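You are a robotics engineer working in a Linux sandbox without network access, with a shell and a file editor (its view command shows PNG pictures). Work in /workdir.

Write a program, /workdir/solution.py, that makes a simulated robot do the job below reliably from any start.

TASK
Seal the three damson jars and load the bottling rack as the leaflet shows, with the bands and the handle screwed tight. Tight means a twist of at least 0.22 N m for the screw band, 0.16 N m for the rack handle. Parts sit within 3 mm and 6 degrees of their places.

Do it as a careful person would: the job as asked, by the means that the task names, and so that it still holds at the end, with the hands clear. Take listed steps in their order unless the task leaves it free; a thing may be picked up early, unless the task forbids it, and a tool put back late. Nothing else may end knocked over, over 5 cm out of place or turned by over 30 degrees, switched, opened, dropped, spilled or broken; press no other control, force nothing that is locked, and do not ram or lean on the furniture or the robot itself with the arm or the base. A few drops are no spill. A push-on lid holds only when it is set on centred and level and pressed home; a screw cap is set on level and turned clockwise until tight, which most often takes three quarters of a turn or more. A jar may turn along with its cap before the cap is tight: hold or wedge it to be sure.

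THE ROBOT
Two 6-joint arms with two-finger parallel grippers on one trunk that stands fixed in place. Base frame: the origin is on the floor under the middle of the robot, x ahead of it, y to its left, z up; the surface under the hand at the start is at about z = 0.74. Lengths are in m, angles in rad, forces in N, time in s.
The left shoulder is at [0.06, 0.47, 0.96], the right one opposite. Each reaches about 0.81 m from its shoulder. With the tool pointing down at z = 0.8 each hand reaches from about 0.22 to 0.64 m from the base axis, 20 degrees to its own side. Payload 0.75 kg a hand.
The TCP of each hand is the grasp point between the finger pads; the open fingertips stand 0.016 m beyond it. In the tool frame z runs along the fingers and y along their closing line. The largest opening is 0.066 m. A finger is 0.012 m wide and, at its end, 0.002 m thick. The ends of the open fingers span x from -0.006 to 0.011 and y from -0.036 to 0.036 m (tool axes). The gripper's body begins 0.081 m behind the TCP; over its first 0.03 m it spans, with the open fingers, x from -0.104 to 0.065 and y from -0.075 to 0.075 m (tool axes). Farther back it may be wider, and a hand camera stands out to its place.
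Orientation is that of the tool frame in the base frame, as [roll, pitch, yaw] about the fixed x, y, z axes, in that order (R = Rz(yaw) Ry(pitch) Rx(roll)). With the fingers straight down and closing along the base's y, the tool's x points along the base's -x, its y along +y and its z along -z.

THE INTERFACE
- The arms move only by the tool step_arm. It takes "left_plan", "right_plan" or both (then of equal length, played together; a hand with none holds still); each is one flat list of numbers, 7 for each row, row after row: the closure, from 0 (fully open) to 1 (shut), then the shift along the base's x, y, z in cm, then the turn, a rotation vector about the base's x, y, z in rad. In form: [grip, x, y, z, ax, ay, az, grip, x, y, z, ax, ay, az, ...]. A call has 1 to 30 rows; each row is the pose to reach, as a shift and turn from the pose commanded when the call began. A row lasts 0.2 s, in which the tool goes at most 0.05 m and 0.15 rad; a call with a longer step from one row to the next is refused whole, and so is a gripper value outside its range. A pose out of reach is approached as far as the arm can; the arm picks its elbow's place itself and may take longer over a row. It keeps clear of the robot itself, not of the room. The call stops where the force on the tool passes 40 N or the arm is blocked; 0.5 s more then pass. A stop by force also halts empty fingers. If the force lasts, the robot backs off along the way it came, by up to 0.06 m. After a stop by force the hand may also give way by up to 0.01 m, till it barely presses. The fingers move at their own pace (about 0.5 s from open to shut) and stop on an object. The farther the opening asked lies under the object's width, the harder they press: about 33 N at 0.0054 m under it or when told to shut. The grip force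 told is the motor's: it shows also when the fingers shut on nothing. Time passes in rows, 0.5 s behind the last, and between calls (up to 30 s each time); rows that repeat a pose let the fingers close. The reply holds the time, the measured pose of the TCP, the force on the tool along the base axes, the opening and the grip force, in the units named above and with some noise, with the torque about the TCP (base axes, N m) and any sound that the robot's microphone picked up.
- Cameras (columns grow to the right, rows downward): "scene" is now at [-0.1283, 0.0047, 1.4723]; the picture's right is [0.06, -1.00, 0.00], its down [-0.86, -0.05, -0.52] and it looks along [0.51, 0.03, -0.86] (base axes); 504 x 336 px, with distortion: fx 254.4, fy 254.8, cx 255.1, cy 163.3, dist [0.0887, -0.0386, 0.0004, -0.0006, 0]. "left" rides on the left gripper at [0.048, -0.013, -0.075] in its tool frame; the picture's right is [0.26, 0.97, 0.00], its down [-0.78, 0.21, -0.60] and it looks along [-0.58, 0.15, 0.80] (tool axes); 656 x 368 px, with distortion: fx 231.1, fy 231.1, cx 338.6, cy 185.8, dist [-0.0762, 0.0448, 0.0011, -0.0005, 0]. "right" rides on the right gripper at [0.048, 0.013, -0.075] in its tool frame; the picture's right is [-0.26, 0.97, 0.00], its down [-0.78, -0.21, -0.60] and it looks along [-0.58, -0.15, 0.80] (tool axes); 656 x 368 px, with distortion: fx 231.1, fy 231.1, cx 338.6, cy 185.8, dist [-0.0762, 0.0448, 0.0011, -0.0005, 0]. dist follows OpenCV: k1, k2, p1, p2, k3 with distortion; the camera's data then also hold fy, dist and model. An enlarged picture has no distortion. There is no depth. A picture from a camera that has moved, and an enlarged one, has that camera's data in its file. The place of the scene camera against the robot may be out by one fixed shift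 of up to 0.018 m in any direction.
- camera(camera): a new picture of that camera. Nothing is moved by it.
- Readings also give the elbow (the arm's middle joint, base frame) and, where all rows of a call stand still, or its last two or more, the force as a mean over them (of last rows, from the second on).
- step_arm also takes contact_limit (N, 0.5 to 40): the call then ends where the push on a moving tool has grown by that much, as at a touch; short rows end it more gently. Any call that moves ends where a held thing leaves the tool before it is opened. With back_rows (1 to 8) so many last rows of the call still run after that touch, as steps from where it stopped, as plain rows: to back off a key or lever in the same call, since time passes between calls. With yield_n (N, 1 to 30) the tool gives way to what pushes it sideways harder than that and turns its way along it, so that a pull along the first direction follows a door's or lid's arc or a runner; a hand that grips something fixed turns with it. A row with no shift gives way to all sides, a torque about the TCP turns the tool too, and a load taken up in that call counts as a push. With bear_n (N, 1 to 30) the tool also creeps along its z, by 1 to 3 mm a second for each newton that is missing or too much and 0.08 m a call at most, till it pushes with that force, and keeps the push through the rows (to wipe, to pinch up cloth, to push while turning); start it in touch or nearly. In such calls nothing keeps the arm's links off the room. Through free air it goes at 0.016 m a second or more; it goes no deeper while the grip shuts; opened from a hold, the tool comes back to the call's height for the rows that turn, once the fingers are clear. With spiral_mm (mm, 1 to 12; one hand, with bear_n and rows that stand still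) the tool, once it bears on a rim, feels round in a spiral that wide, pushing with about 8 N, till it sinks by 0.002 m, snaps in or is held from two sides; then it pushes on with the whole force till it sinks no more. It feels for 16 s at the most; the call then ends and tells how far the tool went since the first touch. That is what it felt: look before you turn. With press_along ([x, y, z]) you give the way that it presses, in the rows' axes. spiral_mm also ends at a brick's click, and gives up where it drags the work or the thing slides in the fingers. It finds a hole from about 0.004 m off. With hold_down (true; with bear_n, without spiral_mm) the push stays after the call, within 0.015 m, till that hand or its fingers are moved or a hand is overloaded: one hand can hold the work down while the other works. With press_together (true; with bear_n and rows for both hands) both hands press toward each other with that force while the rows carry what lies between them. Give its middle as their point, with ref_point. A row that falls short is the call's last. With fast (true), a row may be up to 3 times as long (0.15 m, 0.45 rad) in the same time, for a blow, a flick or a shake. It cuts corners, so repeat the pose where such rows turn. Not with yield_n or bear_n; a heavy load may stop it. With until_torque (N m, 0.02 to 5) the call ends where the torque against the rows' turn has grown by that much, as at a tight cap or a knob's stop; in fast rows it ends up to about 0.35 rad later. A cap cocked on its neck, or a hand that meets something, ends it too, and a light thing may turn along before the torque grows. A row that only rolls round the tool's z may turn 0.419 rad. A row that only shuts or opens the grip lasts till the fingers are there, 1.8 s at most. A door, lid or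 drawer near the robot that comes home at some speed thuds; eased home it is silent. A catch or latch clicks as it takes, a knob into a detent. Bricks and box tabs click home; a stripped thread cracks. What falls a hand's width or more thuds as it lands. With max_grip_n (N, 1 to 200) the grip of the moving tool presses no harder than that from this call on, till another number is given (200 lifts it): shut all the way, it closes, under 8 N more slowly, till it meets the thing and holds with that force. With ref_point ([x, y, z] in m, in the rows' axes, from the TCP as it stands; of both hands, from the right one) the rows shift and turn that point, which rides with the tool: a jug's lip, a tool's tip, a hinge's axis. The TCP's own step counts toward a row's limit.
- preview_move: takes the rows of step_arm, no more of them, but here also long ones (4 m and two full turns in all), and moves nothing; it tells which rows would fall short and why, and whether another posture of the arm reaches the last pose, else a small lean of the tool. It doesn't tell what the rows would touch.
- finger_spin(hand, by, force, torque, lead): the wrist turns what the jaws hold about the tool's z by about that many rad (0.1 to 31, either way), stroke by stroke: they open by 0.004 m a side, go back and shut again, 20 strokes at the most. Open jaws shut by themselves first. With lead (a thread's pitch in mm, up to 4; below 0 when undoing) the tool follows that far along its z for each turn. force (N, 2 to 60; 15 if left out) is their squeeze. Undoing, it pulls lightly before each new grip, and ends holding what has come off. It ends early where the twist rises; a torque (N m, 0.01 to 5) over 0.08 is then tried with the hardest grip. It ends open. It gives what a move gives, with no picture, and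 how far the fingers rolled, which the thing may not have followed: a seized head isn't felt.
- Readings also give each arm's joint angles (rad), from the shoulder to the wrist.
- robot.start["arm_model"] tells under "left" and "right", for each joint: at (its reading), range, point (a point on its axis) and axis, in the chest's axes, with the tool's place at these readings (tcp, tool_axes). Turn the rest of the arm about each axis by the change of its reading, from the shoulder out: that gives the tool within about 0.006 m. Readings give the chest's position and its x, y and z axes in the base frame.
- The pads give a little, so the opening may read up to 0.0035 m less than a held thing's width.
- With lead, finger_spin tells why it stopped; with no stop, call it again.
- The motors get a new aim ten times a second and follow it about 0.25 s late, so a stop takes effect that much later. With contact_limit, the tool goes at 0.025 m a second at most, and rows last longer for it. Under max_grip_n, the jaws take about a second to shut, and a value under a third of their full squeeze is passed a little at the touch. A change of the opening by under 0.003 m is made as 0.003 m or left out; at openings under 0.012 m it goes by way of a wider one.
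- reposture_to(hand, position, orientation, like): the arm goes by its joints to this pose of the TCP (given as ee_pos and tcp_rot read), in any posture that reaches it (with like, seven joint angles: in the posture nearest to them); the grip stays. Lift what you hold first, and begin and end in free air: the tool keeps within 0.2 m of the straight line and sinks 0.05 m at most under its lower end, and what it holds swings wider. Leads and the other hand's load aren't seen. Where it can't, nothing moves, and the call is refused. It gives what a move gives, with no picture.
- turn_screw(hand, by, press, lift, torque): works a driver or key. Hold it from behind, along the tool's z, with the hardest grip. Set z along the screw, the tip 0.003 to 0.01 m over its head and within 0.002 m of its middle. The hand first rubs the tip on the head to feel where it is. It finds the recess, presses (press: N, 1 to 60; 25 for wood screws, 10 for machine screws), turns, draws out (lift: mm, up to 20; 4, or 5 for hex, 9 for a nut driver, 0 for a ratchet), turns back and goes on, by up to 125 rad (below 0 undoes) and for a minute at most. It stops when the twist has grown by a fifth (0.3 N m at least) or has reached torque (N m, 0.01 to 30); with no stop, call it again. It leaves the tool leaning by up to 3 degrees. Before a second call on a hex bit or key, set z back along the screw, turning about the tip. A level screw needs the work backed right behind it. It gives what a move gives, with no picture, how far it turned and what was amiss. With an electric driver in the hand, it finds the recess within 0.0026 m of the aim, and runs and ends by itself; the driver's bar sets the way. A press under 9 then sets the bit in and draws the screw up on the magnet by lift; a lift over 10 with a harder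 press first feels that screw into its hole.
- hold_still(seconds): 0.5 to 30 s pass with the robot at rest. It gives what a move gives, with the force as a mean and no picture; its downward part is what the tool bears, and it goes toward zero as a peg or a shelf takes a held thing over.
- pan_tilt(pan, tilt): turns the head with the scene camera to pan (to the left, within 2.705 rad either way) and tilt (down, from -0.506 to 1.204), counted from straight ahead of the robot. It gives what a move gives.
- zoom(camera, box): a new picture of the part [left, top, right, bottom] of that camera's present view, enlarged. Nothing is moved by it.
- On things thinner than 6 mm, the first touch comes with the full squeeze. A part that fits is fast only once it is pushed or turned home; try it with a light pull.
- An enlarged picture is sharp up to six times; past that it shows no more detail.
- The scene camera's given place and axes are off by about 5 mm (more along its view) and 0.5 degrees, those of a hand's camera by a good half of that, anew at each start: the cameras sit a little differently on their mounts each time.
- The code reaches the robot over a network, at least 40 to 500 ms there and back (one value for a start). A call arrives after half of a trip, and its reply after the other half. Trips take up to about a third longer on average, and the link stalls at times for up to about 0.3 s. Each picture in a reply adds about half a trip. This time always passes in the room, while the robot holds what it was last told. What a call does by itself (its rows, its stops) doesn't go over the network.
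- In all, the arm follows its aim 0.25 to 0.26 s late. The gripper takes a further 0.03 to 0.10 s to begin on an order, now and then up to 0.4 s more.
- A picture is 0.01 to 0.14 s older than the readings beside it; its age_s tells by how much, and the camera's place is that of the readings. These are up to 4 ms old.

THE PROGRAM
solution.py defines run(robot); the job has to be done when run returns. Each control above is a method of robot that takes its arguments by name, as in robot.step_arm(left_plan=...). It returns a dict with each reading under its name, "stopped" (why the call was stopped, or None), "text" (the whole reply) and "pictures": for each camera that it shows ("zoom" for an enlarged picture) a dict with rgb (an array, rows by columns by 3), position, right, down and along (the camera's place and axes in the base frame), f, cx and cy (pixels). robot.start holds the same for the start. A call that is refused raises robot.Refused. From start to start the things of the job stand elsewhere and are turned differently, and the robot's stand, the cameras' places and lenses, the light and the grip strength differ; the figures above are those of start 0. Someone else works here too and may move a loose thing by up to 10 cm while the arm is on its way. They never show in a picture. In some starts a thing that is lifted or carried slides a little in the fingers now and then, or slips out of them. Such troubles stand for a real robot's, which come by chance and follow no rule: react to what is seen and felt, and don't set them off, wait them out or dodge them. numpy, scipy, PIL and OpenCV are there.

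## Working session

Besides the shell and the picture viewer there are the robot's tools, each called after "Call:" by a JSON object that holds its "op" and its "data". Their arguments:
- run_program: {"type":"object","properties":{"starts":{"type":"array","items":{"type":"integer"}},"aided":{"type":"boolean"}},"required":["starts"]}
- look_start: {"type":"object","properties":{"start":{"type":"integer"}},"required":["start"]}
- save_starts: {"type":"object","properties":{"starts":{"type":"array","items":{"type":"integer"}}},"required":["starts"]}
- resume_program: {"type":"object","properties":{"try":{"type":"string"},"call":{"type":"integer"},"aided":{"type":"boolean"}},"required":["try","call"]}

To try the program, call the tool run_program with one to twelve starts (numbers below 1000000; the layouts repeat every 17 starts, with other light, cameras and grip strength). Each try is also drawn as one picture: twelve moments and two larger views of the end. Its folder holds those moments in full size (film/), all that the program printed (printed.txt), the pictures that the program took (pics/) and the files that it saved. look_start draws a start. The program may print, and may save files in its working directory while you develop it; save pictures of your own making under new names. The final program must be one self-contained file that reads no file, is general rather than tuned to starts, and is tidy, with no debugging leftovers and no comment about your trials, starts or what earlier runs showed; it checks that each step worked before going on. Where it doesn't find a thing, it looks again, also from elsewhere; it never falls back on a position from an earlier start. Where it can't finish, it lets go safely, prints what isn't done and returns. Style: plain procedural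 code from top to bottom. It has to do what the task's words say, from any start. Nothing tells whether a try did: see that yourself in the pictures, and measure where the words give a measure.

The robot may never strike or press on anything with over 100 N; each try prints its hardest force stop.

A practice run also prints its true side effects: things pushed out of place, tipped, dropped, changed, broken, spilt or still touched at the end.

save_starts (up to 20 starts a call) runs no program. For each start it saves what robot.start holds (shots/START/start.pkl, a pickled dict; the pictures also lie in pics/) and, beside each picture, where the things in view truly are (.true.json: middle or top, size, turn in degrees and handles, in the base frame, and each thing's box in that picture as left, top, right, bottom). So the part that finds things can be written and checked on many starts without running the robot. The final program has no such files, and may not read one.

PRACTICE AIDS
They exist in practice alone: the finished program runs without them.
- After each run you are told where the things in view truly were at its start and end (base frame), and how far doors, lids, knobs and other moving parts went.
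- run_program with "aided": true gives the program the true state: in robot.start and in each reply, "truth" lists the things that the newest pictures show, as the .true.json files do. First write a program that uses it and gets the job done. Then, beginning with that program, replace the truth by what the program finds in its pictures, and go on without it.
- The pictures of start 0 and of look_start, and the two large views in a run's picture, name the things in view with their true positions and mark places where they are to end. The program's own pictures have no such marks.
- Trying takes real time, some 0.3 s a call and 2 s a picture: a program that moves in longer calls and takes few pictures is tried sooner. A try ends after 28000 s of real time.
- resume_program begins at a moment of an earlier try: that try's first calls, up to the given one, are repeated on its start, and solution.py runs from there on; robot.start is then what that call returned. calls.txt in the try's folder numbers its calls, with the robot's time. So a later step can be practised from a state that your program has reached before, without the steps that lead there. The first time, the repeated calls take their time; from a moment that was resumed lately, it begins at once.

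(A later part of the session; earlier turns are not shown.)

```bash
cd /workdir && cat src/g_find.py
```

```text
# ---------------------------------------------------------------- finding things on the table

COUNT = {"jar": 3, "handle": 1, "band": 3, "lid": 3, "ring": 3, "thermometer": 1}
# What gives a part away: how high up its axis that lies (mm), its radius (mm), the least share of that disc that shows
# it, and how far (mm) the part may then be from there.
CLUE = {"rack": (20, 70, 0.05, 50), "jar": (46, 28, 0.2, 32), "handle": (115, 17, 0.4, 14), "band": (11, 28, 0.1, 24),
        "lid": (5, 24, 0.15, 22), "ring": (1, 26, 0.05, 24), "thermometer": (70, 30, 0.04, 38)}
# The tilts (degrees) in which those may lie that do not simply stand.
TILTS = {"ring": (0, 15, 30, 45, 60, 75), "handle": (0, 70, 80, 90, 100, 110),
         "thermometer": (0, 55, 67, 78, 92, 106, 125, 145, 163, 180)}


def mask_robot(view):
    """Mask what the robot's deck and arms cover."""
    rows, cols = view["mask"].shape
    u, v = np.meshgrid((np.arange(cols) - view["cx"]) / view["fx"], (np.arange(rows) - view["cy"]) / view["fy"])
    eye, R = view["pose"]
    ahead, down = R[0, 0] * u + R[0, 1] * v + R[0, 2], -(R[2, 0] * u + R[2, 1] * v + R[2, 2])
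    edge = DECK[0][0] + DECK[1] + 0.004
    for z in (edge[2], TABLE):
        view["mask"] |= (eye[0] - edge[0]) * down + (eye[2] - z) * ahead < 0
    mask = np.uint8(view["mask"])
    for hand in () if "tool" in view else SIDE:
        for *centre, radius in arm_spheres(hand, ARM[hand]["q"], tool_spheres(hand)):
            pixel = np.clip(project(view, centre), -9e3, 9e3).astype(int).tolist()
            cv2.circle(mask, pixel, int((1.2 * radius + 0.015) / pixel_size(view, np.array(centre))), 1, -1)
    view["mask"] = mask > 0


def colours(view):
    """For each thing that has a colour of its own, where the view shows it; the table's colour is the measure."""
    if "colours" not in view:
        pixels = project(view, table_grid(0.01))
        table = np.median(sample(view["log"], pixels)[in_view(view, pixels)], axis=0)
        r, g, b = np.moveaxis(view["log"] - table, 2, 0)
        red, yellow, dark = r - g, g - b, r + g + b < -2.4
        view["colours"] = {"ring": (red > 0.45) & (yellow > 0.15), "band": (red < 0.35) & (yellow > 0.52),
                           "lid": (red < -0.12) & (red - 0.6 * yellow < -0.14) & ~dark,
                           "jar": dark & (red - yellow > 0.08) & (yellow < 0.1),
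                           "handle": dark & (red - yellow < 0.08) & (yellow < 0.1),
                           "wood": (red > 0.1) & (red < 0.4) & (yellow > 0.16) & (yellow < 0.5)}
    return view["colours"]


def silhouette(view, parts, grow=0.0):
    """The pixels that the parts (kind and pose) cover, with a margin in m."""
    mask = np.zeros(view["mask"].shape, np.uint8)
    circle = np.array([heading(a) for a in np.arange(16) * np.pi / 8])
    for kind, (p, R) in parts:
        for x, y, r_in, r_out, z0, z1, _ in SHAPE[kind]:
            rims = p + np.vstack([[x, y, z] + (r_out + grow) * circle for z in (z0 - grow, z1 + grow)]) @ R.T
            if ((rims - view["pose"][0]) @ view["pose"][1][:, 2]).min() > 0.02:
                cv2.fillConvexPoly(mask, cv2.convexHull(np.clip(project(view, rims), -9e3, 9e3).astype(np.int32)), 1)
    return mask > 0


def known(*kinds):
    return [(part["kind"], part["pose"]) for part in WORLD["parts"] if part["kind"] in kinds and not part.get("hand")]


def lattice(x, y, z):
    return np.stack(np.meshgrid(x, y, z), -1).reshape(-1, 3) / 1e3


def scan(view, evidence, on, off, yaws, ahead=0.0):
    """The place and turn on the table where a thing's points `on` see most evidence and `off` least, and how well."""
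    points, weights = np.vstack([on, off]), np.r_[np.full(len(on), 1 / len(on)), np.full(len(off), -1 / len(off))]
    places = table_grid(0.01).reshape(-1, 3) + [ahead, 0, 0]
    for blur in (6, 2):
        image, tried = cv2.GaussianBlur(np.float32(evidence & ~view["mask"]), (0, 0), blur), []
        for yaw in yaws:
            scores = sample(image, project(view, places[:, None] + points @ rz(yaw).T)) @ weights
            tried.append((scores.max(), yaw, places[scores.argmax()]))
        score, yaw, place = max(tried, key=lambda trial: trial[0])
        places = place + lattice(np.arange(-14, 15, 2), np.arange(-14, 15, 2), 0)
        yaws = yaw + np.radians(np.arange(-8, 8.1, 1))
    return (place, rz(yaw)), score


def boxes(pose, *spans):
    """Boxes (pose and half size) from their corners in mm in a thing's frame."""
    return [(compose(pose, (np.add(low, high) / 2e3, EYE)), np.subtract(high, low) / 2e3) for low, high in spans]


def mask_leaflet(view):
    """Mask the leaflet, whose drawings look like parts, but not the jars that stand in front of it."""
    for (p, R), half in WORLD["boxes"].get("leaflet", ())[:1]:
        face = p + (half + 0.004) * lattice(-1e3, [-1e3, 1e3], np.linspace(-1e3, 1e3, 9)) @ R.T
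        face = face[(face - view["pose"][0]) @ view["pose"][1][:, 2] > 0.02]
        if len(face):
            hull = cv2.convexHull(np.clip(project(view, face), -9e3, 9e3).astype(np.int32))
            sheet = cv2.fillConvexPoly(np.zeros(view["mask"].shape, np.uint8), hull, 1) > 0
            n = int(0.01 / pixel_size(view, p)) | 1
            dark = np.uint8(colours(view)["jar"] | colours(view)["handle"])
            blobs = cv2.connectedComponents(cv2.morphologyEx(dark, cv2.MORPH_OPEN, np.ones((n, n), np.uint8)))[1]
            standing = np.uint8(np.isin(blobs, blobs[~sheet & (blobs > 0)]))
            view["mask"] |= sheet & (cv2.dilate(standing, np.ones((3 * n, 3 * n), np.uint8)) == 0)


def find_leaflet(view):
    """The leaflet leans back from its lower edge and is known by its printed frames."""
    lean, across = ry(np.radians(28)), np.linspace(-190, 190, 14)
    on = np.vstack([lattice(0, across, [8, 99]), lattice(0, [-206, 0, 206], [25, 50, 75, 125])])
    off = np.vstack([lattice(0, across, -14), lattice(0, [-226, -180, -30, 30, 180, 226], [30, 55])])
    edges = np.linalg.norm(edge_field(view, None, 1.0), axis=2) > 0.2
    pose, score = scan(view, edges, on @ lean.T, off @ lean.T, np.radians(np.arange(-24, 25, 3)), 0.25)
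    if score > 0.3:
        WORLD["boxes"]["leaflet"] = boxes((pose[0], pose[1] @ lean), ((-2, -212, 0), (12, 212, 300))) \
            + boxes(pose, ((60, -212, 0), (200, 212, 110)))


def find_stands(view):
    """The wooden rest of the rings, and the wooden block with its peg and its socket."""
    wood = colours(view)["wood"] | colours(view)["ring"]
    for name, half, top, socket, others in (
            ("ring rest", 125, 10, np.zeros((0, 3)), [((-125, -12, 0), (125, 12, 18))]),
            ("peg block", 80, 20, lattice(50, [-5, 5], [55, 68]), [((39, -11, 0), (61, 11, 70)), ((-50, -5, 0), (-40, 5, 32))])):
        rims = [np.vstack([lattice(np.linspace(-half - out, half + out, 8), [-30 - out, 30 + out], [0, top]),
                           lattice([-half - out, half + out], [-10, 10], [0, top])]) for out in (-3, 4)]
        yaws = np.radians(np.arange(0, 360 if len(socket) else 180, 10))
        pose, score = scan(view, wood, np.vstack([rims[0], socket]), rims[1], yaws)
        if score > 0.25:
            WORLD["boxes"][name] = boxes(pose, ((-half, -30, 0), (half, 30, top)), *others)
            rim = project(view, pose[0] + rims[1] @ pose[1].T).astype(np.int32)
            wood = cv2.fillConvexPoly(np.uint8(wood), cv2.convexHull(rim), 0) > 0


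def unexplained(view):
    """The view without the coloured things and the edges of all that is known: what is left is bare metal."""
    coloured = np.uint8(sum(colours(view)[kind] for kind in ("ring", "band", "lid", "wood")) > 0)
    mask = cv2.erode(coloured, np.ones((5, 5), np.uint8))
    for kind, pose in known("rack", "lid", "ring"):
        for pixel in seen_edges(view, kind, pose, spacing=2.0)[1]:
            cv2.circle(mask, np.clip(pixel, -9e3, 9e3).astype(int).tolist(), 3, 1, -1)
    plain = {key: value for key, value in view.items() if isinstance(key, str)}
    return dict(plain, mask=view["mask"] | (mask > 0) | silhouette(view, known("jar", "handle", "band"), 0.002))


def clues(view, kind):
    """Places that look as if a part of this kind, not known yet, might be there; the best first."""
    along, radius, least, reach = np.array(CLUE[kind]) / [1e3, 1e3, 1, 1e3]
    if kind in colours(view):
        others = known("jar", "band", "handle") if kind == "handle" else known(kind)
        evidence = np.float32(colours(view)[kind] & ~silhouette(view, others, 0.004))
    else:
        evidence = np.linalg.norm(edge_field(view, None, 1.5), axis=2)
    grid = table_grid(0.002, min(along, radius))
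    pixels = project(view, grid)
    share = cv2.GaussianBlur(sample(evidence, pixels) * in_view(view, pixels), (0, 0), 0.6 * radius / 0.002)
    places = []
    while share.max() > least and len(places) < (10 if kind in colours(view) else 24):
        row, col = np.unravel_index(share.argmax(), share.shape)
        cv2.circle(share, (int(col), int(row)), int(max(1.2 * reach, 1.4 * radius) / 0.002), 0, -1)
        places.append(grid[row, col])
    return places


def attitudes(kind):
    """The turns of a part that are worth trying."""
    if kind == "rack":
        return [rz(a) for a in np.radians(np.arange(0, 120, 8))]
    step = np.radians(30 if kind == "ring" else 10)
    return [rz(a) @ ry(tilt) for tilt in np.radians(TILTS.get(kind, (0,)))
            for a in np.linspace(0, 2 * np.pi, max(1, round(2 * np.pi * np.sin(tilt) ** 0.5 / step - 0.2)), endpoint=False)]


def resting(kind, R):
    """The height of a part's foot when it rests on the table, turned by R."""
    return TABLE - min(z * R[2, 2] - r * norm(R[:2, 2]) for _, _, _, r, z0, z1, _ in SHAPE[kind] for z in (z0, z1))


def best_shift(views, kind, pose, shifts, stride, covers):
    """The best match (score, pose) of a part after one of the shifts, which are a stride (m) apart."""
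    score = 0
    for view in views:
        pixels = max(1.0, stride / pixel_size(view, middle(kind, pose)))
        score += match_shifts(view, [(kind, pose)], shifts, float(f"{pixels:.1g}"), covers, 1.3 * max(pixels, 3.0))
    return score.max() / len(views), shifted(pose, shifts[score.argmax()])


def hunt(views, kind, place, reach, lifts, covers):
    """Try a part in all attitudes round a place, this high (mm) over resting; gives the matches, the best first."""
    steps, found = np.linspace(-1e3 * reach, 1e3 * reach, 19), []
    shifts, ray = lattice(steps, steps, lifts), unit(place - views[0]["pose"][0])
    for R in attitudes(kind):
        clue = R[:, 2] * CLUE[kind][0] / 1e3
        foot = place + ray * (resting(kind, R) + clue[2] - place[2]) / ray[2] - clue
        score, pose = best_shift(views, kind, (foot, R), shifts, reach / 9, covers)
        found.append((score * (0.4 + norm(cross(ray, R[:, 2])) if kind == "thermometer" else 1), pose))
    return sorted(found, key=lambda match: -match[0])


def polish(views, kind, pose, reach, sway, covers):
    """Fit a part that may be off by reach (m) and may lean by sway (rad) in any direction."""
    while reach > 0.0012:
        steps, leans = np.linspace(-1e3 * reach, 1e3 * reach, 9), np.linspace(-1e3 * sway, 1e3 * sway, 5)
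        poses = [moved(pose, middle(kind, pose), np.r_[0, 0, 0, pose[1] @ lean]) for lean in lattice(leans, leans, 0)]
        pose = max((best_shift(views, kind, pose, lattice(steps, steps, steps), reach / 4, covers) for pose in poses),
                   key=lambda match: match[0])[1]
        reach, sway = 0.5 * reach, 0.5 * sway
    return align(views, [(kind, pose)], [0.003] * 3 + [0.05] * 3, 0.0, covers)


def quality(views, kind, fit, covers):
    """How convincing a fit is: the share of its edges that are found, less for the wrong colours inside them."""
    shares = []
    for view in views:
        inside = silhouette(view, [(kind, fit["pose"])]) & ~view["mask"]
        if kind in colours(view):
            inside &= ~silhouette(view, covers)
            shares.append(colours(view)[kind][inside].sum() / (inside.sum() + 1) / (0.2 if kind in ("ring", "handle") else 0.4))
        else:
            shares.append(1.25 - 2 * sum(colour[inside].sum() for colour in colours(view).values()) / (inside.sum() + 1))
    axis = fit["pose"][1][:, 2]
    if kind == "ring":
        facing = max(abs(unit(fit["centre"] - view["pose"][0]) @ axis) for view in views)
        shares = np.minimum(shares, min(facing / 0.3, 0.9 + 0.1 * axis[2] ** 8))
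    return fit["good"] * min(1.0, np.mean(shares), fit["count"] / 40)


def candidates(view, kind):
    """Fits of a part to the view wherever it may be, the most convincing first."""
    covers = known("jar", "handle", "band", "thermometer") if kind in ("band", "lid", "ring") else known("jar")
    searched = unexplained(view) if kind == "thermometer" else view
    matches = [match for place in clues(searched, kind)
               for match in hunt([searched], kind, place, CLUE[kind][3] / 1e3, [0.0], covers)[:3]]
    if kind not in colours(view):
        matches = sorted(matches, key=lambda match: -match[0])[:15]
    spread = [0.01, 0.01, 0.004, 0.1, 0.1, 0.1] if kind in TILTS else [0.01, 0.01, 0.0003, 0.002, 0.002, 0.1]
    fits = [align([view], [(kind, pose)], spread, 0.0, covers, CLUE[kind][3] / 1e4) for _, pose in matches]
    for fit in fits:
        fit["quality"] = quality([view], kind, fit, covers)
    return sorted(fits, key=lambda fit: -fit["quality"])


def others_than(*skip):
    return [(part["kind"], part["pose"]) for part in WORLD["parts"]
            if not part.get("hand") and not any(part is other for other in skip)]


def inspect(part):
    """Look at a part that may lie in any way from two sides; tells whether it is there."""
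    kind, views = part["kind"], []
    target = middle(kind, part["pose"])
    choices = [(hand, q, unit(camera_pose(hand, q)[0] - target)) for hand in SIDE if ARM[hand]["held"] is None
               for q in viewpoints(hand, target, 0.25, 0.115)]
    for _ in range(2 if choices else 0):
        hand, q, way = min(choices, key=lambda c: posture_cost(c[1]) - 2 * c[2][2] - sum(
            6 * min(0.7, angle(c[2], view["pose"][0] - target)) + (view["hand"] == c[0]) for view in views))
        park(OTHER[hand])
        travel(hand, q)
        views.append(hand_view(hand, target + 1e3 * (HEIGHT[kind] / 2 + 0.04) * lattice([-1, 1], [-1, 1], 0)))
        mask_robot(views[-1])
    if not views:
        return False
    covers = [(other, pose) for other, pose in others_than(part) if other != "ring"]
    clue = part["pose"][0] + part["pose"][1][:, 2] * CLUE[kind][0] / 1e3
    poses = [part["pose"]] + [pose for _, pose in hunt(views, kind, clue, 0.027, np.arange(0, 41, 4), covers)[:4]]
    fits = [polish(views, kind, pose, 0.007, 0.3 if kind == "ring" else 0.12, covers) for pose in poses]
    score, fit = max(((quality(views, kind, fit, covers), fit) for fit in fits), key=lambda pair: pair[0])
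    part["pose"] = fit["pose"]
    return score > 0.4


def missing(kind):
    return COUNT[kind] - sum(part["kind"] == kind for part in WORLD["parts"])


def forget(part):
    WORLD["parts"] = [other for other in WORLD["parts"] if other is not part]


def laid_flat(view, pose):
    """A level ring lies on its rest or else on the table, which settles how far along the line of sight it is."""
    ray = pose[0] - view["pose"][0]
    high, low = (pose[0] + ray * (TABLE + z - pose[0][2]) / ray[2] for z in (0.018, 0.0))
    return high if gap_to_boxes(np.r_[high, 0][None], "ring rest") < 0.012 else low, EYE


def gather(view):
    """Add the missing parts that this view shows."""
    for kind in [kind for kind in COUNT if missing(kind)]:
        tried = [middle(kind, pose) for _, pose in known(kind)]
        for fit in candidates(view, kind):
            apart = all(norm(fit["centre"] - centre) > 1.4 * RADIUS[kind] for centre in tried)
            if missing(kind) and apart and fit["quality"] > (0.5 if kind in ("ring", "thermometer") else 0.33):
                part = {"kind": kind, "pose": fit["pose"]}
                WORLD["parts"].append(part)
                tried.append(fit["centre"])
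                if kind == "ring" and abs(fit["pose"][1][2, 2]) > 0.995:
                    part["pose"] = laid_flat(view, fit["pose"])
                elif kind in TILTS and not inspect(part):
                    forget(part)


def sweep():
    """Views from the hands over all of the table, beginning where the robot's deck hides it from the head."""
    for x in (0.27, 0.44, 0.61):
        for hand, y in (("left", 0.5), ("left", 0.22), ("right", -0.08), ("right", -0.38)):
            target = np.array([x, y, TABLE])
            choices = viewpoints(hand, target, 0.32, 0.15, 400)
            if choices:
                park(OTHER[hand])
                travel(hand, min(choices, key=lambda q: norm(turn_of(tool_pose(hand, q)[1] @ DOWN.T) * [1, 0.6, 1.5])))
                view = hand_view(hand, target + lattice([-100, 100], [-150, 150], 0))
                mask_robot(view)
                mask_leaflet(view)
                yield view


def table_view():
    view = scene_view()
    view["pose"] = compose(WORLD["head error"], view["pose"])
    mask_robot(view)
    WORLD["boxes"].pop("leaflet", None)
    find_leaflet(view)
    mask_leaflet(view)
    return view


def find_rack(view):
    """The rack's pose, from this view or else from the hands."""
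    for view in itertools.chain([view], sweep()):
        fits = candidates(view, "rack")
        if fits and fits[0]["quality"] > (0.4 if "rack" in WORLD else 0.6):
            p, R = fits[0]["pose"]
            return np.r_[p[:2], TABLE], rz(np.arctan2(R[1, 0], R[0, 0]))
    raise RuntimeError("the rack is not found")


def move_rack(pose):
    """Take the rack, with all that is on it, to have this pose."""
    change = compose(pose, invert(WORLD["rack"]["pose"]))
    for part in WORLD["parts"]:
        if part.get("done"):
            part["pose"] = compose(change, part["pose"])


def get_bearings():
    """Find the rack, and by it learn the errors of both arms and of the head's camera."""
    WORLD["head error"], sightings = (np.zeros(3), EYE), []
    WORLD["rack"] = rack = {"kind": "rack", "pose": find_rack(table_view()), "done": True}
    WORLD["parts"] = [rack]
    for hand in SIDE:
        calibrate_arm(hand, sightings)
    view = scene_view()
    mask_robot(view)
    fit = align([view], [("rack", rack["pose"])], [0.015] * 3 + [0.009] * 3, 0.04, reach=0.003)
    if fit["good"] < 0.5:
        raise RuntimeError("the head does not see the rack where the hands did")
    WORLD["head error"] = compose(rack["pose"], invert(fit["pose"]))


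def survey():
    """Forget the loose parts that are no longer seen where they were, and look for all that are missing."""
    view, rack = table_view(), WORLD["rack"]
    fit = align([view], [("rack", rack["pose"])], [0.005, 0.005, 0.001, 0.002, 0.002, 0.03], 0.008, others_than(rack))
    if fit["good"] < 0.45 or norm(fit["motion"][:3]) > 0.005:
        p, R = find_rack(view)
        move_rack((p, max((R @ rz(k * 2 * np.pi / 3) for k in range(3)), key=lambda R: R[:, 0] @ rack["pose"][1][:, 0])))
    find_stands(view)
    for part in [part for part in WORLD["parts"] if not part.get("done") and not part.get("hand")]:
        covers = others_than(part)
        fit = align([view], [(part["kind"], part["pose"])], [0.005, 0.005, 0.0003] + [0.01] * 3, 0.008, covers)
        if quality([view], part["kind"], fit, covers) < 0.35 or norm(fit["motion"][:3]) > 0.009:
            forget(part)
    for view in itertools.chain([view], sweep()):
        gather(view)
        if not any(missing(kind) for kind in COUNT):
            break
    feet = [middle(*part) for part in others_than()] + [box[0][0] for spans in WORLD["boxes"].values() for box in spans]
    WORLD["table"] = cv2.convexHull(np.float32([*WORLD.get("table", ()), *np.array(feet)[:, :2]])).reshape(-1, 2)
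```

```bash
cd /workdir && cat src/h_plan.py
```

```text
# ---------------------------------------------------------------- choosing grips

STROKE_STEP = np.pi / 24
REGRIP_COST = 5.0
UPRIGHT = (0, 12, -12, 24, -24, 35, -35, 45, -45, 55)
LYING = (0, 15, -15, 30, -30, 45, -45, 55, -55, 65, -65, 78, -78, 90, -90, 110, -110)
# Where a part is held: height on it (mm), width there (mm), how far off its axis (mm), how far behind the fingertips
# (mm), a cost, and the angles (degrees) between the tool and the part's axis.
HOLDS = {
    "jar": [(79, 53, 0, 7, 0, UPRIGHT)],
    "ring": [(1.2, 5, 23.5, 2.4, 0, UPRIGHT), (1.2, 5, -23.5, 2.4, 0, UPRIGHT)],
    "lid": [(5, 52, 0, 4.2, 0, UPRIGHT)],
    "band": [(15, 60, 0, 8, 0, UPRIGHT)],
    "handle": [(117, 34, 0, 7, 0, LYING), (83, 15, 0, 4, 1, (70, -70, 90, -90, 110, -110))],
    "thermometer": [(91.5, 42, 0, 7, 0, LYING), (66, 4.5, 0, 5, 1, (70, -70, 90, -90, 110, -110, 128, -128, 136, -136)),
                    (45, 4.5, 0, 6, 1, (150, -150, 165, -165))],
}
# What a part sits on, how high over that part's foot, and how deep it goes over or into it.
BASE = {"jar": "rack", "ring": "jar", "lid": "jar", "band": "jar", "handle": "rack", "thermometer": "handle"}
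SEAT = {"jar": 0.004, "ring": 0.084, "lid": 0.0868, "band": 0.0806, "handle": 0.024, "thermometer": 0.05}
DEPTH = {"jar": 0.022, "ring": 0.008, "lid": 0.0055, "band": 0.017, "handle": 0.01, "thermometer": 0.085}


def pad_point(up, below):
    """The middle of the finger's face where it stands this far above its lowest corner, up being a tool direction."""
    rim = np.array([finger_section(back, 0, 1)[corner] for back, corner in ((40, 0), (0, 0), (0, 2), (40, 2))])
    heights = rim @ up - (rim @ up).min() - below
    cuts = [a + (b - a) * p / (p - q) for a, b, p, q in zip(rim, rim[1:], heights, heights[1:]) if p * q < 0]
    return np.mean(cuts, axis=0) * [1, 0, 1]


def grips(kind):
    """The ways to hold a part; "pose" is the part's pose in the tool's frame."""
    found = []
    for height, width, aside, back, cost, leans in HOLDS[kind]:
        for lean in np.radians(leans):
            R = (ry(-lean) @ DOWN).T
            pad = np.array([PAD - 0.07e-3 * back, 0, TIP - back / 1e3])
            if kind in ("ring", "lid"):
                pad = pad_point(R[:, 2], back / 1e3)
            found.append({"pose": (pad - R @ [0, aside / 1e3, height / 1e3], R), "pad": pad, "lean": lean,
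                          "cost": cost + 0.15 * (lean < 0),
                          "width": width / 1e3, "opening": min(MAX_OPENING, (width + (10 if width < 20 else 16)) / 1e3)})
    return found


def way_out(tool):
    """The direction in which open fingers come and go."""
    return unit(UP - tool[1][:, 2])


def posture_cost(q):
    """Stretched, twisted and nearly singular postures are less exact."""
    return float(np.exp(-(np.minimum(q - JOINT_MIN, JOINT_MAX - q)) / 0.12).sum() + 0.25 * q[3] ** 2 + 0.02 * q[5] ** 2)


def tool_at(pose, grip, spin):
    return compose((pose[0], pose[1] @ rz(spin)), invert(grip["pose"]))


def stance_cost(hand, tool, spheres, skip, bound=np.inf, rise=0.02):
    """How awkward it is to have the tool there and to come and go; infinite where it cannot be done."""
    askew = 6 * tool[1][2, 1] ** 2
    q = joints_for(hand, tool, 0.02) if tool[1][2, 2] < -0.4 and askew < bound else None
    if q is None or posture_cost(q) + askew > bound:
        return np.inf
    around = arm_spheres(hand, q, spheres)
    solid = around[around[:, 3] > 0]
    room = min(gap(around, skip, 0.015), gap(solid, skip, 0.02) - 0.004, headroom(solid) - 0.004)
    out = joints_for(hand, shifted(tool, 0.035 * way_out(tool)), 0.02)
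    up = joints_for(hand, shifted(tool, rise * UP), 0.02)
    if room < 0.001 or headroom(around) < -0.004 or out is None or up is None or np.abs(up - q).max() > 1:
        return np.inf
    for share in (0.5, 1):
        room = min(room, gap(around + np.r_[0.035 * share * way_out(tool), 0], skip, 0.015))
    cost = max(posture_cost(q), posture_cost(up)) + 2.5 * np.exp(-room / 0.004) + askew
    return cost if room > 0.001 else np.inf


def spins(pose):
    """Turns about a part's axis that are worth trying; the first has the jaws level."""
    axis = pose[1][:, 2]
    if abs(axis[2]) > 0.985:
        return np.arange(24) * np.pi / 12
    level = pose[1].T @ cross(UP, axis)
    first = np.arctan2(level[1], level[0]) - np.pi / 2
    return [first + half + off for off in (0, 0.2, -0.2, 0.35, -0.35, 0.5, -0.5, 0.6, -0.6) for half in (0, np.pi)]


def best_stance(hand, pose, grip, skip, rise=0.02):
    """The cost and tool pose of the best way to have the jaws round a part that has this pose."""
    spheres, best = hand_spheres(grip["opening"]), (np.inf, None)
    for spin in spins(pose):
        tool = tool_at(pose, grip, spin)
        cost = stance_cost(hand, tool, spheres, skip, best[0], rise)
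        if cost < best[0]:
            best = cost, tool
    return best


def stances(kind, pose, skip, rise=0.02):
    """For each hand and grip (by its number) that can be had at this pose, the cost."""
    found = {}
    for hand in SIDE:
        if norm((pose[0] - SHOULDER[hand])[:2]) < 0.8 + HEIGHT[kind]:
            for number, grip in enumerate(grips(kind)):
                cost, tool = best_stance(hand, pose, grip, skip, rise)
                if tool is not None:
                    found[hand, number] = cost + 1.5 * (1 + tool[1][2, 2]) + grip["cost"]
    return found


def best_stroke(hand, pose, grip, skip):
    """Tool poses, a step apart, along the longest clockwise turn of a part that this grip can make."""
    spheres, run, best = hand_spheres(grip["opening"]), [], []
    tools = [tool_at(pose, grip, -i * STROKE_STEP) for i in range(round(2 * np.pi / STROKE_STEP))]
    free = [stance_cost(hand, tool, spheres, skip, 3.0) < np.inf for tool in tools]
    for tool, usable in zip(2 * tools, 2 * free):
        if not usable or run and np.abs(joints_for(hand, tool) - joints_for(hand, run[-1])).max() > 3 * STROKE_STEP:
            run = []
        run = run + [tool] if usable else []
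        best = max(best, run, key=len)
    return best


# ---------------------------------------------------------------- choosing the next move

def loose(*kinds):
    return [part for part in WORLD["parts"] if not part.get("done") and (part["kind"] in kinds or not kinds)]


def stack(place):
    """The parts that are in a cup (0, 1, 2) or on the stud (3)."""
    return [part for part in WORLD["parts"] if part.get("place") == place]


def open_places(kind):
    """The places that are ready for a part of this kind."""
    before = {"jar": 0, "ring": 1, "lid": 2, "band": 3, "handle": 0, "thermometer": 1}[kind]
    places = (3,) if kind in ("handle", "thermometer") else (0, 1, 2)
    return [place for place in places if sum(bool(part.get("done")) for part in stack(place)) == before]


def base_of(kind, place):
    return WORLD["rack"] if BASE[kind] == "rack" else next(part for part in stack(place) if part["kind"] == BASE[kind])


def seat_of(kind, place):
    p, R = base_of(kind, place)["pose"]
    return p + R @ (SEAT[kind] * UP + (CUPS[place] if kind == "jar" else 0)), EYE


def lying_on(part):
    """The loose parts that lie over this one."""
    def covered(a, b):
        eye = a["pose"][0] + 50 * UP
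        p, R = b["pose"]
        return hidden(R.T @ (eye - p), (outline(a["kind"], a["pose"], eye, 0.002)[0] - p) @ R, SHAPE[b["kind"]]).sum()

    return [other for other in loose() if other is not part and covered(part, other) > covered(other, part)]


def resting_poses(part):
    """Poses in which a part can be put down on the bare table: some for each arm and some for both."""
    kind, table = part["kind"], WORLD["table"]
    spots = [p for p in table_grid(0.02).reshape(-1, 3) if cv2.pointPolygonTest(table, p[:2].tolist(), True) > 0.02]
    room = np.array([gap(np.r_[p + 0.008 * UP, 0][None], [part], 0.1) for p in spots])
    far = np.array([[norm((p - SHOULDER[hand])[:2]) for hand in SIDE] for p in spots])
    chosen, poses = [], []
    for awkward in 2 * [np.abs(far[:, 0] - 0.43), np.abs(far[:, 1] - 0.43), far.max(1), 2 * far.max(1)]:
        fresh = np.array([all(norm(p - other) > 0.07 for other in chosen) for p in spots])
        chosen.append(spots[np.argmax(np.minimum(room, SIZE[kind] + 0.04) - 0.2 * awkward + fresh + (room > 0.04))])
    tilts = {"handle": (88.3,), "thermometer": (78, 90, 180)}.get(kind, (0,))
    for spot, tilt in itertools.product(chosen, np.radians(tilts)):
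        for a in np.arange(8 if np.sin(tilt) > 0.5 else 1) * np.pi / 4:
            R = rz(a) @ ry(tilt)
            pose = np.r_[(spot - 0.7 * HEIGHT[kind] * R[:, 2])[:2], resting(kind, R)], R
            spheres = carried(pose, part_spheres(kind))
            if gap(spheres, [part]) > 0.012 and cv2.pointPolygonTest(table, pose[0][:2].tolist(), True) > 0:
                poses.append(pose)
    return poses


def detour(part, starts, goals):
    """The cheapest way to a grip among goals by putting the part down once or twice.

    Gives its cost, and the first move: hand and grip number, and the pose to put it down in.
    """
    stops = [(pose, with_full_rack(stances, part["kind"], pose, [part])) for pose in resting_poses(part)]
    held, best = {key: (cost, key, None) for key, cost in starts.items()}, (np.inf, None, None)
    for _ in range(2):
        before, held = held, {}
        for pose, here in stops:
            shared = [key for key in here if key in before]
            if shared:
                key = min(shared, key=lambda key: before[key][0] + here[key])
                cost, first, stop = before[key]
                cramped = 60 * (0.03 - gap(carried(pose, part_spheres(part["kind"])), [part]))
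                for then in here:
                    total = cost + here[key] + here[then] + cramped + REGRIP_COST
                    if total < held.get(then, (np.inf,))[0]:
                        held[then] = total, first, stop or pose
        for key in set(held) & set(goals):
            if held[key][0] + goals[key] < best[0]:
                best = (held[key][0] + goals[key],) + held[key][1:]
    return best


def seat_stances(kind, place, part):
    return stances(kind, seat_of(kind, place), [part] + stack(place), DEPTH[kind] + 0.015)


def clearing_move(part, depth=0):
    """The move (part, hand and grip, pose) that puts a part, or first what is in its way, aside."""
    starts = stances(part["kind"], part["pose"], [part])
    if lying_on(part) or not starts:
        return unblocking_move(part, depth)
    _, key, pose = detour(part, starts, {(hand, n): 0.5 * grip["cost"] + 2 * abs(abs(grip["lean"]) - 0.8) for hand in SIDE
                                         for n, grip in enumerate(grips(part["kind"]))})
    if key is None:
        raise RuntimeError(f"the {part['kind']} cannot be put aside")
    return part, key, pose


def unblocking_move(part, depth=0):
    """The move that takes away what lies on a part or keeps the fingers from it."""
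    spheres = carried(part["pose"], part_spheres(part["kind"]))
    near = [other for other in loose() if other is not part and gap_to_part(spheres, other["kind"], other["pose"]) < 0.12]
    freeing = [some for n in (1, 2) for some in itertools.combinations(near, n)
               if not lying_on(part) and stances(part["kind"], part["pose"], [part, *some])]
    if depth > 2 or not freeing and not lying_on(part):
        raise RuntimeError(f"the {part['kind']} cannot be reached")
    return clearing_move((lying_on(part) or freeing[0])[0], depth + 1)


def with_full_rack(function, *arguments):
    """The function's result as it would be with a jar in each cup."""
    parts = WORLD["parts"]
    WORLD["parts"] = parts + [{"kind": "jar", "pose": shifted(seat_of("jar", place), 0.006 * UP), "done": True}
                              for place in open_places("jar")]
    result = function(*arguments)
    WORLD["parts"] = parts
    return result


def in_the_way(part, kind):
    """Whether a part has to go before those of this kind are loaded: it lies on the rack, or jars would shut it in."""
    if gap_to_part(carried(part["pose"], part_spheres(part["kind"])) - [0, 0, 0.004, 0], "rack", WORLD["rack"]["pose"]) < 0:
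        return True
    arguments = part["kind"], part["pose"], [part]
    return kind == "jar" and not with_full_rack(stances, *arguments) and bool(stances(*arguments))


def next_move(kind):
    """What to do next for a part of this kind: the part, the hand and grip, and a place's number or a pose to go to."""
    parts, places = loose(kind), open_places(kind)
    for other in loose():
        if other["kind"] != kind and in_the_way(other, kind):
            return clearing_move(other)
    if not parts:
        raise RuntimeError(f"no {kind} is found")
    starts = [{} if lying_on(part) else stances(kind, part["pose"], [part]) for part in parts]
    goals = [seat_stances(kind, place, parts[0]) for place in places]
    direct = {(i, j): min([(start[key] + goal[key], key) for key in start if key in goal] + [(3 * REGRIP_COST, ())])
              for i, start in enumerate(starts) for j, goal in enumerate(goals)}
    pairings = [list(zip(some, order_)) for some in itertools.permutations(range(len(parts)), min(len(parts), len(places)))
                for order_ in itertools.permutations(range(len(places)), len(some))]
    pairs = min(pairings, key=lambda pairs: sum(direct[pair][0] for pair in pairs))
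    i, j = max(pairs, key=lambda pair: (bool(starts[pair[0]]), min(goals[pair[1]].values(), default=0)))
    if not starts[i]:
        return unblocking_move(parts[i])
    cost, key = direct[i, j]
    if cost > 2 * REGRIP_COST:
        longer, first, pose = detour(parts[i], starts[i], goals[j])
        if longer < cost or not key:
            if first is None:
                raise RuntimeError(f"no way is found to bring the {kind} to its place")
            return parts[i], first, pose
    return parts[i], key, places[j]
```

```bash
cd /workdir && cat tmp/q3.py && ls runs && python3 tmp/q3.py 024_start95 205 260 2>&1 | head -90
```

```text
# q3.py RUN from to : calls with true tool pose
exec(open('/workdir/dev/vis.py').read())
L=loadlog(findrun(sys.argv[1])); useworld(L); log=[l for l in L['log'] if int(sys.argv[2])<=l['n']<=int(sys.argv[3])+1]
for a,b in zip(log,log[1:]):
  for h in SIDE:
    if h+'_plan' in a['args']:
        q=a['arm'][h]['q']; aim=b['arm'][h]['aim']; p,R=tool_pose(h,q); r=a['r']
        print(a['n'],h[0],len(a['args'][h+'_plan'])//7,(p*1e3).round(1),'z',R[:,2].round(2),'lag',((aim-q)*1e3).round(0),'F',r[h+'_wrist_force'],'w',r[h+'_gripper_width'],r[h+'_grasp_force'], r['stopped'] or '')
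002_start3
003_start3
005_start0
005_start1
005_start2
005_start3
005_start4
005_start5
005_start6
005_start7
005_start8
006_start0
006_start25
007_start20
008_start42
009_start35
009_start37
010_start35
010_start42
011_start35
011_start42
012_start35
013_start35
014_start35
014_start42
015_start42
016_start42
017_start42
018_start42
019_start42
020_start51
020_start53
020_start54
020_start55
020_start56
020_start57
020_start58
020_start60
020_start61
020_start63
020_start64
020_start65
021_start69
021_start76
021_start79
021_start83
021_start84
022_start84
023_start95
024_start85
024_start92
024_start95
205 l 4 [412.7 138.9 832.8] z [-0.01 -0.   -1.  ] lag [  1. -26.  -4.  -3.   1.   0.] F [1.4, -1.0, -0.7] w 0.0513 32.5 
206 l 3 [412.1 139.4 833.1] z [-0.01 -0.   -1.  ] lag [  2. -26.  -4.  -5.  -3.   2.] F [-2.6, 2.4, -1.1] w 0.0661 0.1 
207 l 8 [412.4 139.3 867.9] z [-0.01 -0.   -1.  ] lag [  1. -25.  -5.  -1.  -0.   1.] F [0.8, -0.8, -0.2] w 0.0661 0.1 
210 l 3 [411.6 140.  868.2] z [-0.01 -0.   -1.  ] lag [  1. -23.  -8.  -4.  -2.   3.] F [1.1, -0.1, -0.8] w 0.0148 0.1 
211 l 16 [ 323.7 -123.4  833.6] z [-0.   -0.41 -0.91] lag [  5. -31.  -6.  -4.  -1.   7.] F [3.0, -5.5, -0.2] w 0.0148 0.0 
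213 l 5 [ 326.3 -132.1  802.3] z [ 0.   -0.42 -0.91] lag [ -0. -28.  -2.   4.  -4.  -1.] F [-3.1, 5.7, -0.4] w 0.0148 0.1 
215 l 4 [ 326.2 -131.8  798.3] z [-0.   -0.41 -0.91] lag [  0. -28.  -6.   3.  -2.   2.] F [4.0, -8.1, -1.1] w 0.0148 0.0 
216 l 7 [ 324.8 -135.1  777.2] z [-0.   -0.41 -0.91] lag [ -1. -35.  -1.   4.  -8.   1.] F [-4.0, 5.5, -0.6] w 0.0148 0.2 
217 l 5 [ 326.2 -135.9  780.6] z [-0.   -0.42 -0.91] lag [  1. -35.  10.   4. -15.   2.] F [-3.8, 8.7, 0.0] w 0.0038 14.1 
218 l 9 [ 324.6 -135.7  820.7] z [-0.   -0.42 -0.91] lag [ -1. -25. -18.   0.   2.   2.] F [-3.0, 4.1, -0.6] w 0.0038 13.9 
219 l 28 [352.8 211.1 880.6] z [ 0.29  0.29 -0.91] lag [  4. -23.   1.  -6.  -1.   4.] F [-1.1, 1.5, -1.0] w 0.0038 14.3 
222 l 7 [323.9 181.8 861.5] z [ 0.38  0.26 -0.89] lag [  1. -19.  -6.  -4.   3.   2.] F [0.8, -0.9, -0.9] w 0.0038 14.1 
223 l 4 [324.5 181.1 858.3] z [ 0.38  0.26 -0.89] lag [  1. -16.  -4.  -0.   0.  -1.] F [-0.4, 1.2, -0.4] w 0.0038 13.9 
224 l 4 [325.2 181.7 857.4] z [ 0.38  0.26 -0.89] lag [  2. -19.  -3.  -2.   1.   1.] F [1.4, -3.2, 0.0] w 0.0038 13.8 
225 l 4 [323.7 181.2 856.9] z [ 0.38  0.27 -0.89] lag [  0. -18.  -4.  -4.   1.   1.] F [-0.4, 0.8, -1.4] w 0.0038 13.8 
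226 l 4 [324.3 181.1 857.3] z [ 0.38  0.27 -0.88] lag [  1. -19.  -3.  -2.   3.   2.] F [1.0, -1.5, -0.9] w 0.0038 14.0 
227 l 4 [324.1 181.4 857.4] z [ 0.39  0.27 -0.88] lag [ -1. -20.  -3.  -2.  -2.  -0.] F [0.0, 0.9, -0.5] w 0.0038 14.3 
228 l 4 [324.6 181.5 857.7] z [ 0.39  0.27 -0.88] lag [  2. -19.  -3.  -4.   2.   2.] F [0.9, -0.2, 0.1] w 0.0038 13.8 
229 l 4 [324.5 181.6 857.7] z [ 0.39  0.27 -0.88] lag [  1. -18.  -3.  -5.   3.   1.] F [0.2, -1.0, -0.4] w 0.0038 14.2 
230 l 3 [324.4 181.7 857.7] z [ 0.39  0.27 -0.88] lag [  1. -18.  -4.  -5.   3.   1.] F [0.4, -1.2, 0.1] w 0.0148 0.1 
231 l 8 [317.7 177.7 890.9] z [ 0.39  0.27 -0.88] lag [  2. -19.  -5.  -4.   2.   1.] F [0.1, -3.2, -0.3] w 0.0148 0.0 
234 l 22 [ 325.   474.  1066.1] z [-0.05  0.02 -1.  ] lag [  1. -14.  -0.  -1.  -2.  -0.] F [0.6, 0.0, 0.2] w 0.0148 0.1 
235 r 3 [ 326.9 -472.5 1069.2] z [-0.03 -0.01 -1.  ] lag [-2. -6. -8. -1.  1. -1.] F [-1.0, -0.2, -0.9] w 0.0152 0.0 
236 r 24 [ 319.4 -217.6  832.5] z [-0.   -0.21 -0.98] lag [ -2. -20. -10.  -1.   2.  -4.] F [-1.0, -0.7, -1.2] w 0.0152 0.1 
238 r 5 [ 324.3 -218.8  798.1] z [ 0.   -0.22 -0.98] lag [ -2. -21.  -5.  -1.  -0.  -5.] F [1.9, 1.6, -0.9] w 0.0152 0.0 
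240 r 4 [ 323.6 -219.2  795.9] z [-0.   -0.22 -0.98] lag [ -2. -21.  -6.  -4.   2.  -3.] F [-0.9, -0.8, -0.8] w 0.0152 0.1 
241 r 7 [ 324.1 -221.6  777.2] z [ 0.   -0.22 -0.98] lag [ -2. -22.  -6.  -1.   2.  -2.] F [-0.1, 0.1, -1.4] w 0.0152 0.0 
242 r 4 [ 324.2 -221.5  776.1] z [ 0.   -0.21 -0.98] lag [ -1. -19.  -7.   0.   2.  -3.] F [1.6, 2.2, -2.3] w 0.0152 0.0 
243 r 5 [ 324.1 -221.5  776.1] z [ 0.   -0.21 -0.98] lag [ -2. -19.  -8.   0.   2.  -4.] F [0.3, 0.6, 0.7] w 0.0049 12.0 
244 r 9 [ 324.7 -220.9  817.6] z [ 0.01 -0.21 -0.98] lag [ -1. -18.  -4.  -2.   1.   2.] F [-0.6, -1.6, -0.1] w 0.0049 11.4 
245 r 24 [343.3  76.4 886.2] z [ 0.15  0.15 -0.98] lag [ -4. -23. -15.  -1.   1.  -2.] F [-3.4, -6.7, -2.0] w 0.0049 11.3 
248 r 6 [327.6  64.9 862.7] z [ 0.15  0.13 -0.98] lag [  0. -21. -17.   1.   4.   2.] F [-1.5, -2.8, 0.1] w 0.0049 11.6 
249 r 4 [326.7  66.5 858.9] z [ 0.14  0.14 -0.98] lag [ -1. -22.  -8.  -2.  -1.  -0.] F [1.4, 4.5, 0.4] w 0.0049 11.2 
250 r 4 [326.7  66.2 856.1] z [ 0.14  0.13 -0.98] lag [ -2. -26.  -6.   1.  -5.  -2.] F [-2.0, -2.6, -1.6] w 0.0049 11.3 
251 r 4 [327.1  67.3 855.4] z [ 0.14  0.13 -0.98] lag [ -1. -32.   2.  -2.  -7.  -1.] F [-0.1, -0.6, -0.3] w 0.0049 11.4 
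252 r 4 [326.5  65.7 856.5] z [ 0.13  0.12 -0.98] lag [ -1. -25.  -8.  -2.  -4.   4.] F [-3.2, -4.8, -2.0] w 0.0049 11.5 
253 r 4 [327.   65.9 857.3] z [ 0.13  0.12 -0.98] lag [ -1. -26.  -5.   0.  -6.  -2.] F [-2.7, -7.0, -1.2] w 0.0049 11.2 
254 r 4 [327.5  66.3 857.9] z [ 0.14  0.12 -0.98] lag [ -1. -24.  -7.   1.  -3.  -1.] F [-3.1, -6.8, -0.8] w 0.0049 11.3 
255 r 4 [327.6  67.2 858.9] z [ 0.14  0.13 -0.98] lag [ -1. -27.  -6.  -2.  -2.  -1.] F [-0.2, -2.5, 0.1] w 0.0049 11.1 
256 r 3 [328.3  68.1 861.3] z [ 0.14  0.13 -0.98] lag [ -1. -28.   4.  -1.  -8.  -1.] F [1.4, 3.1, -0.2] w 0.0148 0.1 
257 r 8 [326.1  65.2 894.5] z [ 0.14  0.13 -0.98] lag [ -2. -25.  -6.   1.   1.   2.] F [1.5, 3.1, 0.9] w 0.0148 0.1 
260 r 30 [ 349.9 -455.7 1065.8] z [-0.02 -0.01 -1.  ] lag [ -6. -31.  -2.  -1.  12.  -5.] F [4.8, 0.9, 2.1] w 0.0148 0.1 
```

```bash
cd /workdir && grep -v "cand\|inspect" runs/024_start95/debug.txt | cut -c1-190 | tail -70
```

```text
[214]   fit v56 ring good 1.00 n 352 motion [-0.2  0.  -0.1 -4.9 -1.1  0.8] at [ 349.  -137.3  761.5]
[217] gripped ring [349, -137, 762] tilt 1 err [0.3, 2.5, -2.5] t6 width 0.0038 force 14.1 off [-0.8  0.2  0.5] moved [ 1.5 -0.8  3.4]
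[220]   fit v57 rack good 0.86 n 79 motion [ -4.9  -0.3   3.   -0.1  -0.3 -15.4] at [340.9 141.8 759.1]
[221]   fit v58 ring good 0.74 n 126 motion [ 0.2  0.6  1.1 28.9 98.4  1.4] at [336.8 229.9 865.9]
[221]   fit v58 jar good 0.76 n 288 motion [-1.1 -1.4 -0.6 -0.5  4.  -0.4] at [310.1 198.4 791. ]
[228]   settled 3.1 [0.6 0.4 1. ]
[232]   fit v59 rack good 0.80 n 131 motion [ 1.4 -1.8 -0.7  6.2 -0.8 14.8] at [342.2 140.  758.4]
[233]   fit v60 ring good 0.78 n 293 motion [-0.3  2.6  0.   0.1  4.6 -0.2] at [310.7 199.  829.8]
[233] SITS True ring [-0.3  2.6  0. ] tilt 0.3 ring:[320, 199, 829] y38 t0 jar:[320, 199, 790] y-134 t0
[233] snap 233
[233] PLAN ring [344, -223, 759] tilt 0 err [-2.3, -1.3, 0.2] t0 right lean 12 w 0.005 -> 1
[237]   fit v61 ring good 0.84 n 255 motion [ 3.8  1.2  2.1 -5.5 -3.4  0.3] at [ 348.2 -222.   761.3]
[239]   fit v62 ring good 0.86 n 270 motion [-0.1  0.1 -0.3 -2.  -0.7  0.2] at [ 348.1 -221.9  761. ]
[243] gripped ring [348, -222, 761] tilt 0 err [1.4, 0.9, 1.0] t0 width 0.0049 force 12.0 off [-0.4 -0.3  0.5] moved [-0.1 -0.   0. ]
[246]   fit v63 rack good 0.70 n 155 motion [ 1.2  0.1 -0.9  0.7 -2.8 -1.4] at [343.4 140.2 757.5]
[247]   fit v64 ring good 0.86 n 145 motion [ 0.7  0.6  0.4 18.3 -3.2 -0.6] at [327.5  93.5 871.8]
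[247]   fit v64 jar good 0.46 n 294 motion [-1.5 -0.6  0.4 -7.8 -3.8  0.1] at [310.6  82.  791. ]
[254]   settled 5.0 [1.1 0.6 2.8]
[258]   fit v65 rack good 0.66 n 173 motion [ 0.1 -0.1  0.2  1.3 -3.9 -5. ] at [343.6 140.  757.7]
[259]   fit v66 ring good 0.71 n 270 motion [ 0.6  0.1  0.2 -1.1 -8.6  0.2] at [310.6  82.7 830.4]
[259] SITS True ring [0.6 0.1 0.2] tilt 0.5 ring:[319, 84, 829] y43 t0 jar:[319, 84, 790] y-158 t0
[259] snap 259
[259] PLAN ring [346, -53, 759] tilt 0 err [-1.4, -0.9, 0.2] t0 left lean 12 w 0.005 -> 2
[264]   fit v67 ring good 1.00 n 237 motion [ 2.7  0.4  1.9 -7.   7.6  0.6] at [349.  -52.3 761.1]
[266]   fit v68 ring good 1.00 n 287 motion [ 0.2  0.2  0.2 -1.4 -3.   0.9] at [349.1 -52.1 761.3]
[268] gripped ring [349, -52, 761] tilt 1 err [1.4, 0.7, 1.3] t0 width 0.0049 force 13.7 off [-0.4  0.9  0.6] moved [-0.5  0.1  0.6]
[271]   fit v69 rack good 0.90 n 54 motion [ 2.1  2.  -0.6 -0.1 -0.3 33.9] at [345.7 142.1 757. ]
[272]   fit v70 ring good 0.93 n 120 motion [ -0.2   0.5  -0.4  -4.8 -17.8   3.1] at [439.2 116.  866.2]
[272]   fit v70 jar good 0.47 n 341 motion [ 1.  -1.  -1.3 -1.8  4.5  0.1] at [412.7 140.5 790.6]
[277]   settled 1.4 [-0.1 -0.1  1.2]
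[281]   fit v71 rack good 0.69 n 166 motion [ 1.  -1.4 -2.7 -1.2  2.2  0.3] at [346.6 140.7 754.3]
[282]   fit v72 ring good 0.81 n 282 motion [ -1.6   1.2   3.1 -15.    1.6  -0.2] at [412.2 140.4 830. ]
[282] SITS False ring [-1.6  1.2  3.1] tilt 0.9 ring:[418, 140, 829] y-48 t0 jar:[419, 140, 790] y25 t0
[282] PRINT Trying again: the ring does not sit right.
[283] SURVEY
[300]   fit v73 rack good 0.65 n 386 motion [-2.5 -0.5  1.7  0.6 -1.9  8. ] at [344.2 140.2 756. ]
[300]   fit v73 handle good 0.82 n 128 motion [-4.8 -1.5 -0.1  6.3 -4.1  7.6] at [ 419.8 -266.9  756.8]
[300]   fit v73 band good 0.62 n 87 motion [  0.2  -0.   -0.1 -23.3  13.6  -0. ] at [383.4 506.6 751.1]
[300]   fit v73 band good 0.57 n 88 motion [-0.3  0.  -0.1  0.8 -6.5 -0. ] at [392.2 361.6 751.1]
[300]   fit v73 band good 0.60 n 96 motion [ -0.4   1.7  -0.2 -31.4   8.2   0. ] at [253.6 585.6 751.1]
[300]   fit v73 lid good 0.98 n 67 motion [-0.   0.  -0.1 16.8  2.9  0. ] at [252.3 -78.5 744.4]
[300]   fit v73 lid good 0.92 n 65 motion [-0.  -0.  -0.   1.5  4.4  0. ] at [ 301.4 -380.8  744.5]
[300]   fit v73 lid good 0.90 n 51 motion [ 0.1  0.1 -0.1  1.9  2.9 -0. ] at [ 641.5 -131.2  744.5]
[300]   fit v73 ring good 0.64 n 72 motion [-1.4 -2.4 -0.1  7.7  2.6 -0.1] at [410.8 138.1 829.9]
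[300]   fit v73 thermometer good 0.60 n 77 motion [-1.1 -1.6 -0.  11.3  5.4  1.6] at [554.6  60.  760.4]
[300] surveyed, missing {}
[302]   fit v74 rack good 0.76 n 132 motion [-2.4 -0.7 -0.2  0.3 -0.  -8.4] at [344.2 139.9 754.2]
[303]   fit v75 ring good 0.87 n 266 motion [  0.4   2.4   3.1 -25.2  -2.9   1.6] at [411.8 140.3 829.8]
[303] SITS False ring [0.4 2.4 3.1] tilt 1.5 ring:[418, 140, 829] y-48 t0 jar:[419, 140, 790] y25 t0
[303] snap 303
[303] PRINT Trying again: the ring cannot be reached.
[303] SURVEY
[320]   fit v76 rack good 0.83 n 390 motion [ -0.2   0.3   2.    0.6  -1.9 -30. ] at [344.1 140.2 756.1]
[320]   fit v76 handle good 0.82 n 128 motion [-4.8 -1.5 -0.1  6.5 -4.2  7.4] at [ 419.8 -266.9  756.8]
[320]   fit v76 band good 0.60 n 87 motion [  0.1  -0.1  -0.1 -23.2  13.4  -0. ] at [383.2 506.5 751.1]
[320]   fit v76 band good 0.55 n 88 motion [ -0.5   0.1  -0.1  -0.1 -11.1  -0. ] at [392.  361.7 751.2]
[320]   fit v76 band good 0.61 n 96 motion [ -0.4   1.7  -0.2 -32.1   6.8   0. ] at [253.6 585.6 751.1]
[320]   fit v76 lid good 0.98 n 67 motion [-0.   0.  -0.1 16.4  3.3 -0. ] at [252.3 -78.5 744.4]
[320]   fit v76 lid good 0.92 n 65 motion [-0.  -0.  -0.   2.1  4.7  0. ] at [ 301.4 -380.8  744.5]
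[320]   fit v76 lid good 0.90 n 51 motion [ 0.1  0.1 -0.1  1.4  3.2  0. ] at [ 641.5 -131.2  744.5]
[320]   fit v76 ring good 0.65 n 72 motion [-0.8 -2.1 -0.1  9.8  5.1 -0.1] at [411.  138.1 829.8]
[320]   fit v76 thermometer good 0.79 n 77 motion [  1.2  -2.3  -0.  -28.7 -13.6  -4. ] at [556.9  59.4 760.4]
[320] surveyed, missing {}
[322]   fit v77 rack good 0.67 n 147 motion [-0.1  0.1 -0.3  0.3 -0.9  1.1] at [344.1 140.  753.9]
[323]   fit v78 ring good 0.87 n 269 motion [  0.7   2.5   3.2 -22.9  -0.1   1.4] at [411.8 140.4 829.7]
[323] SITS False ring [0.7 2.5 3.2] tilt 1.3 ring:[418, 140, 829] y-48 t0 jar:[419, 140, 790] y25 t0
[323] snap 323
[323] PRINT Giving up: the ring cannot be reached. Not done: ring, lid, band, handle, thermometer.
[324] snap end
[324] PRINT done jjrrj t 524.6 real 584 cpu 82 pictures 79
```

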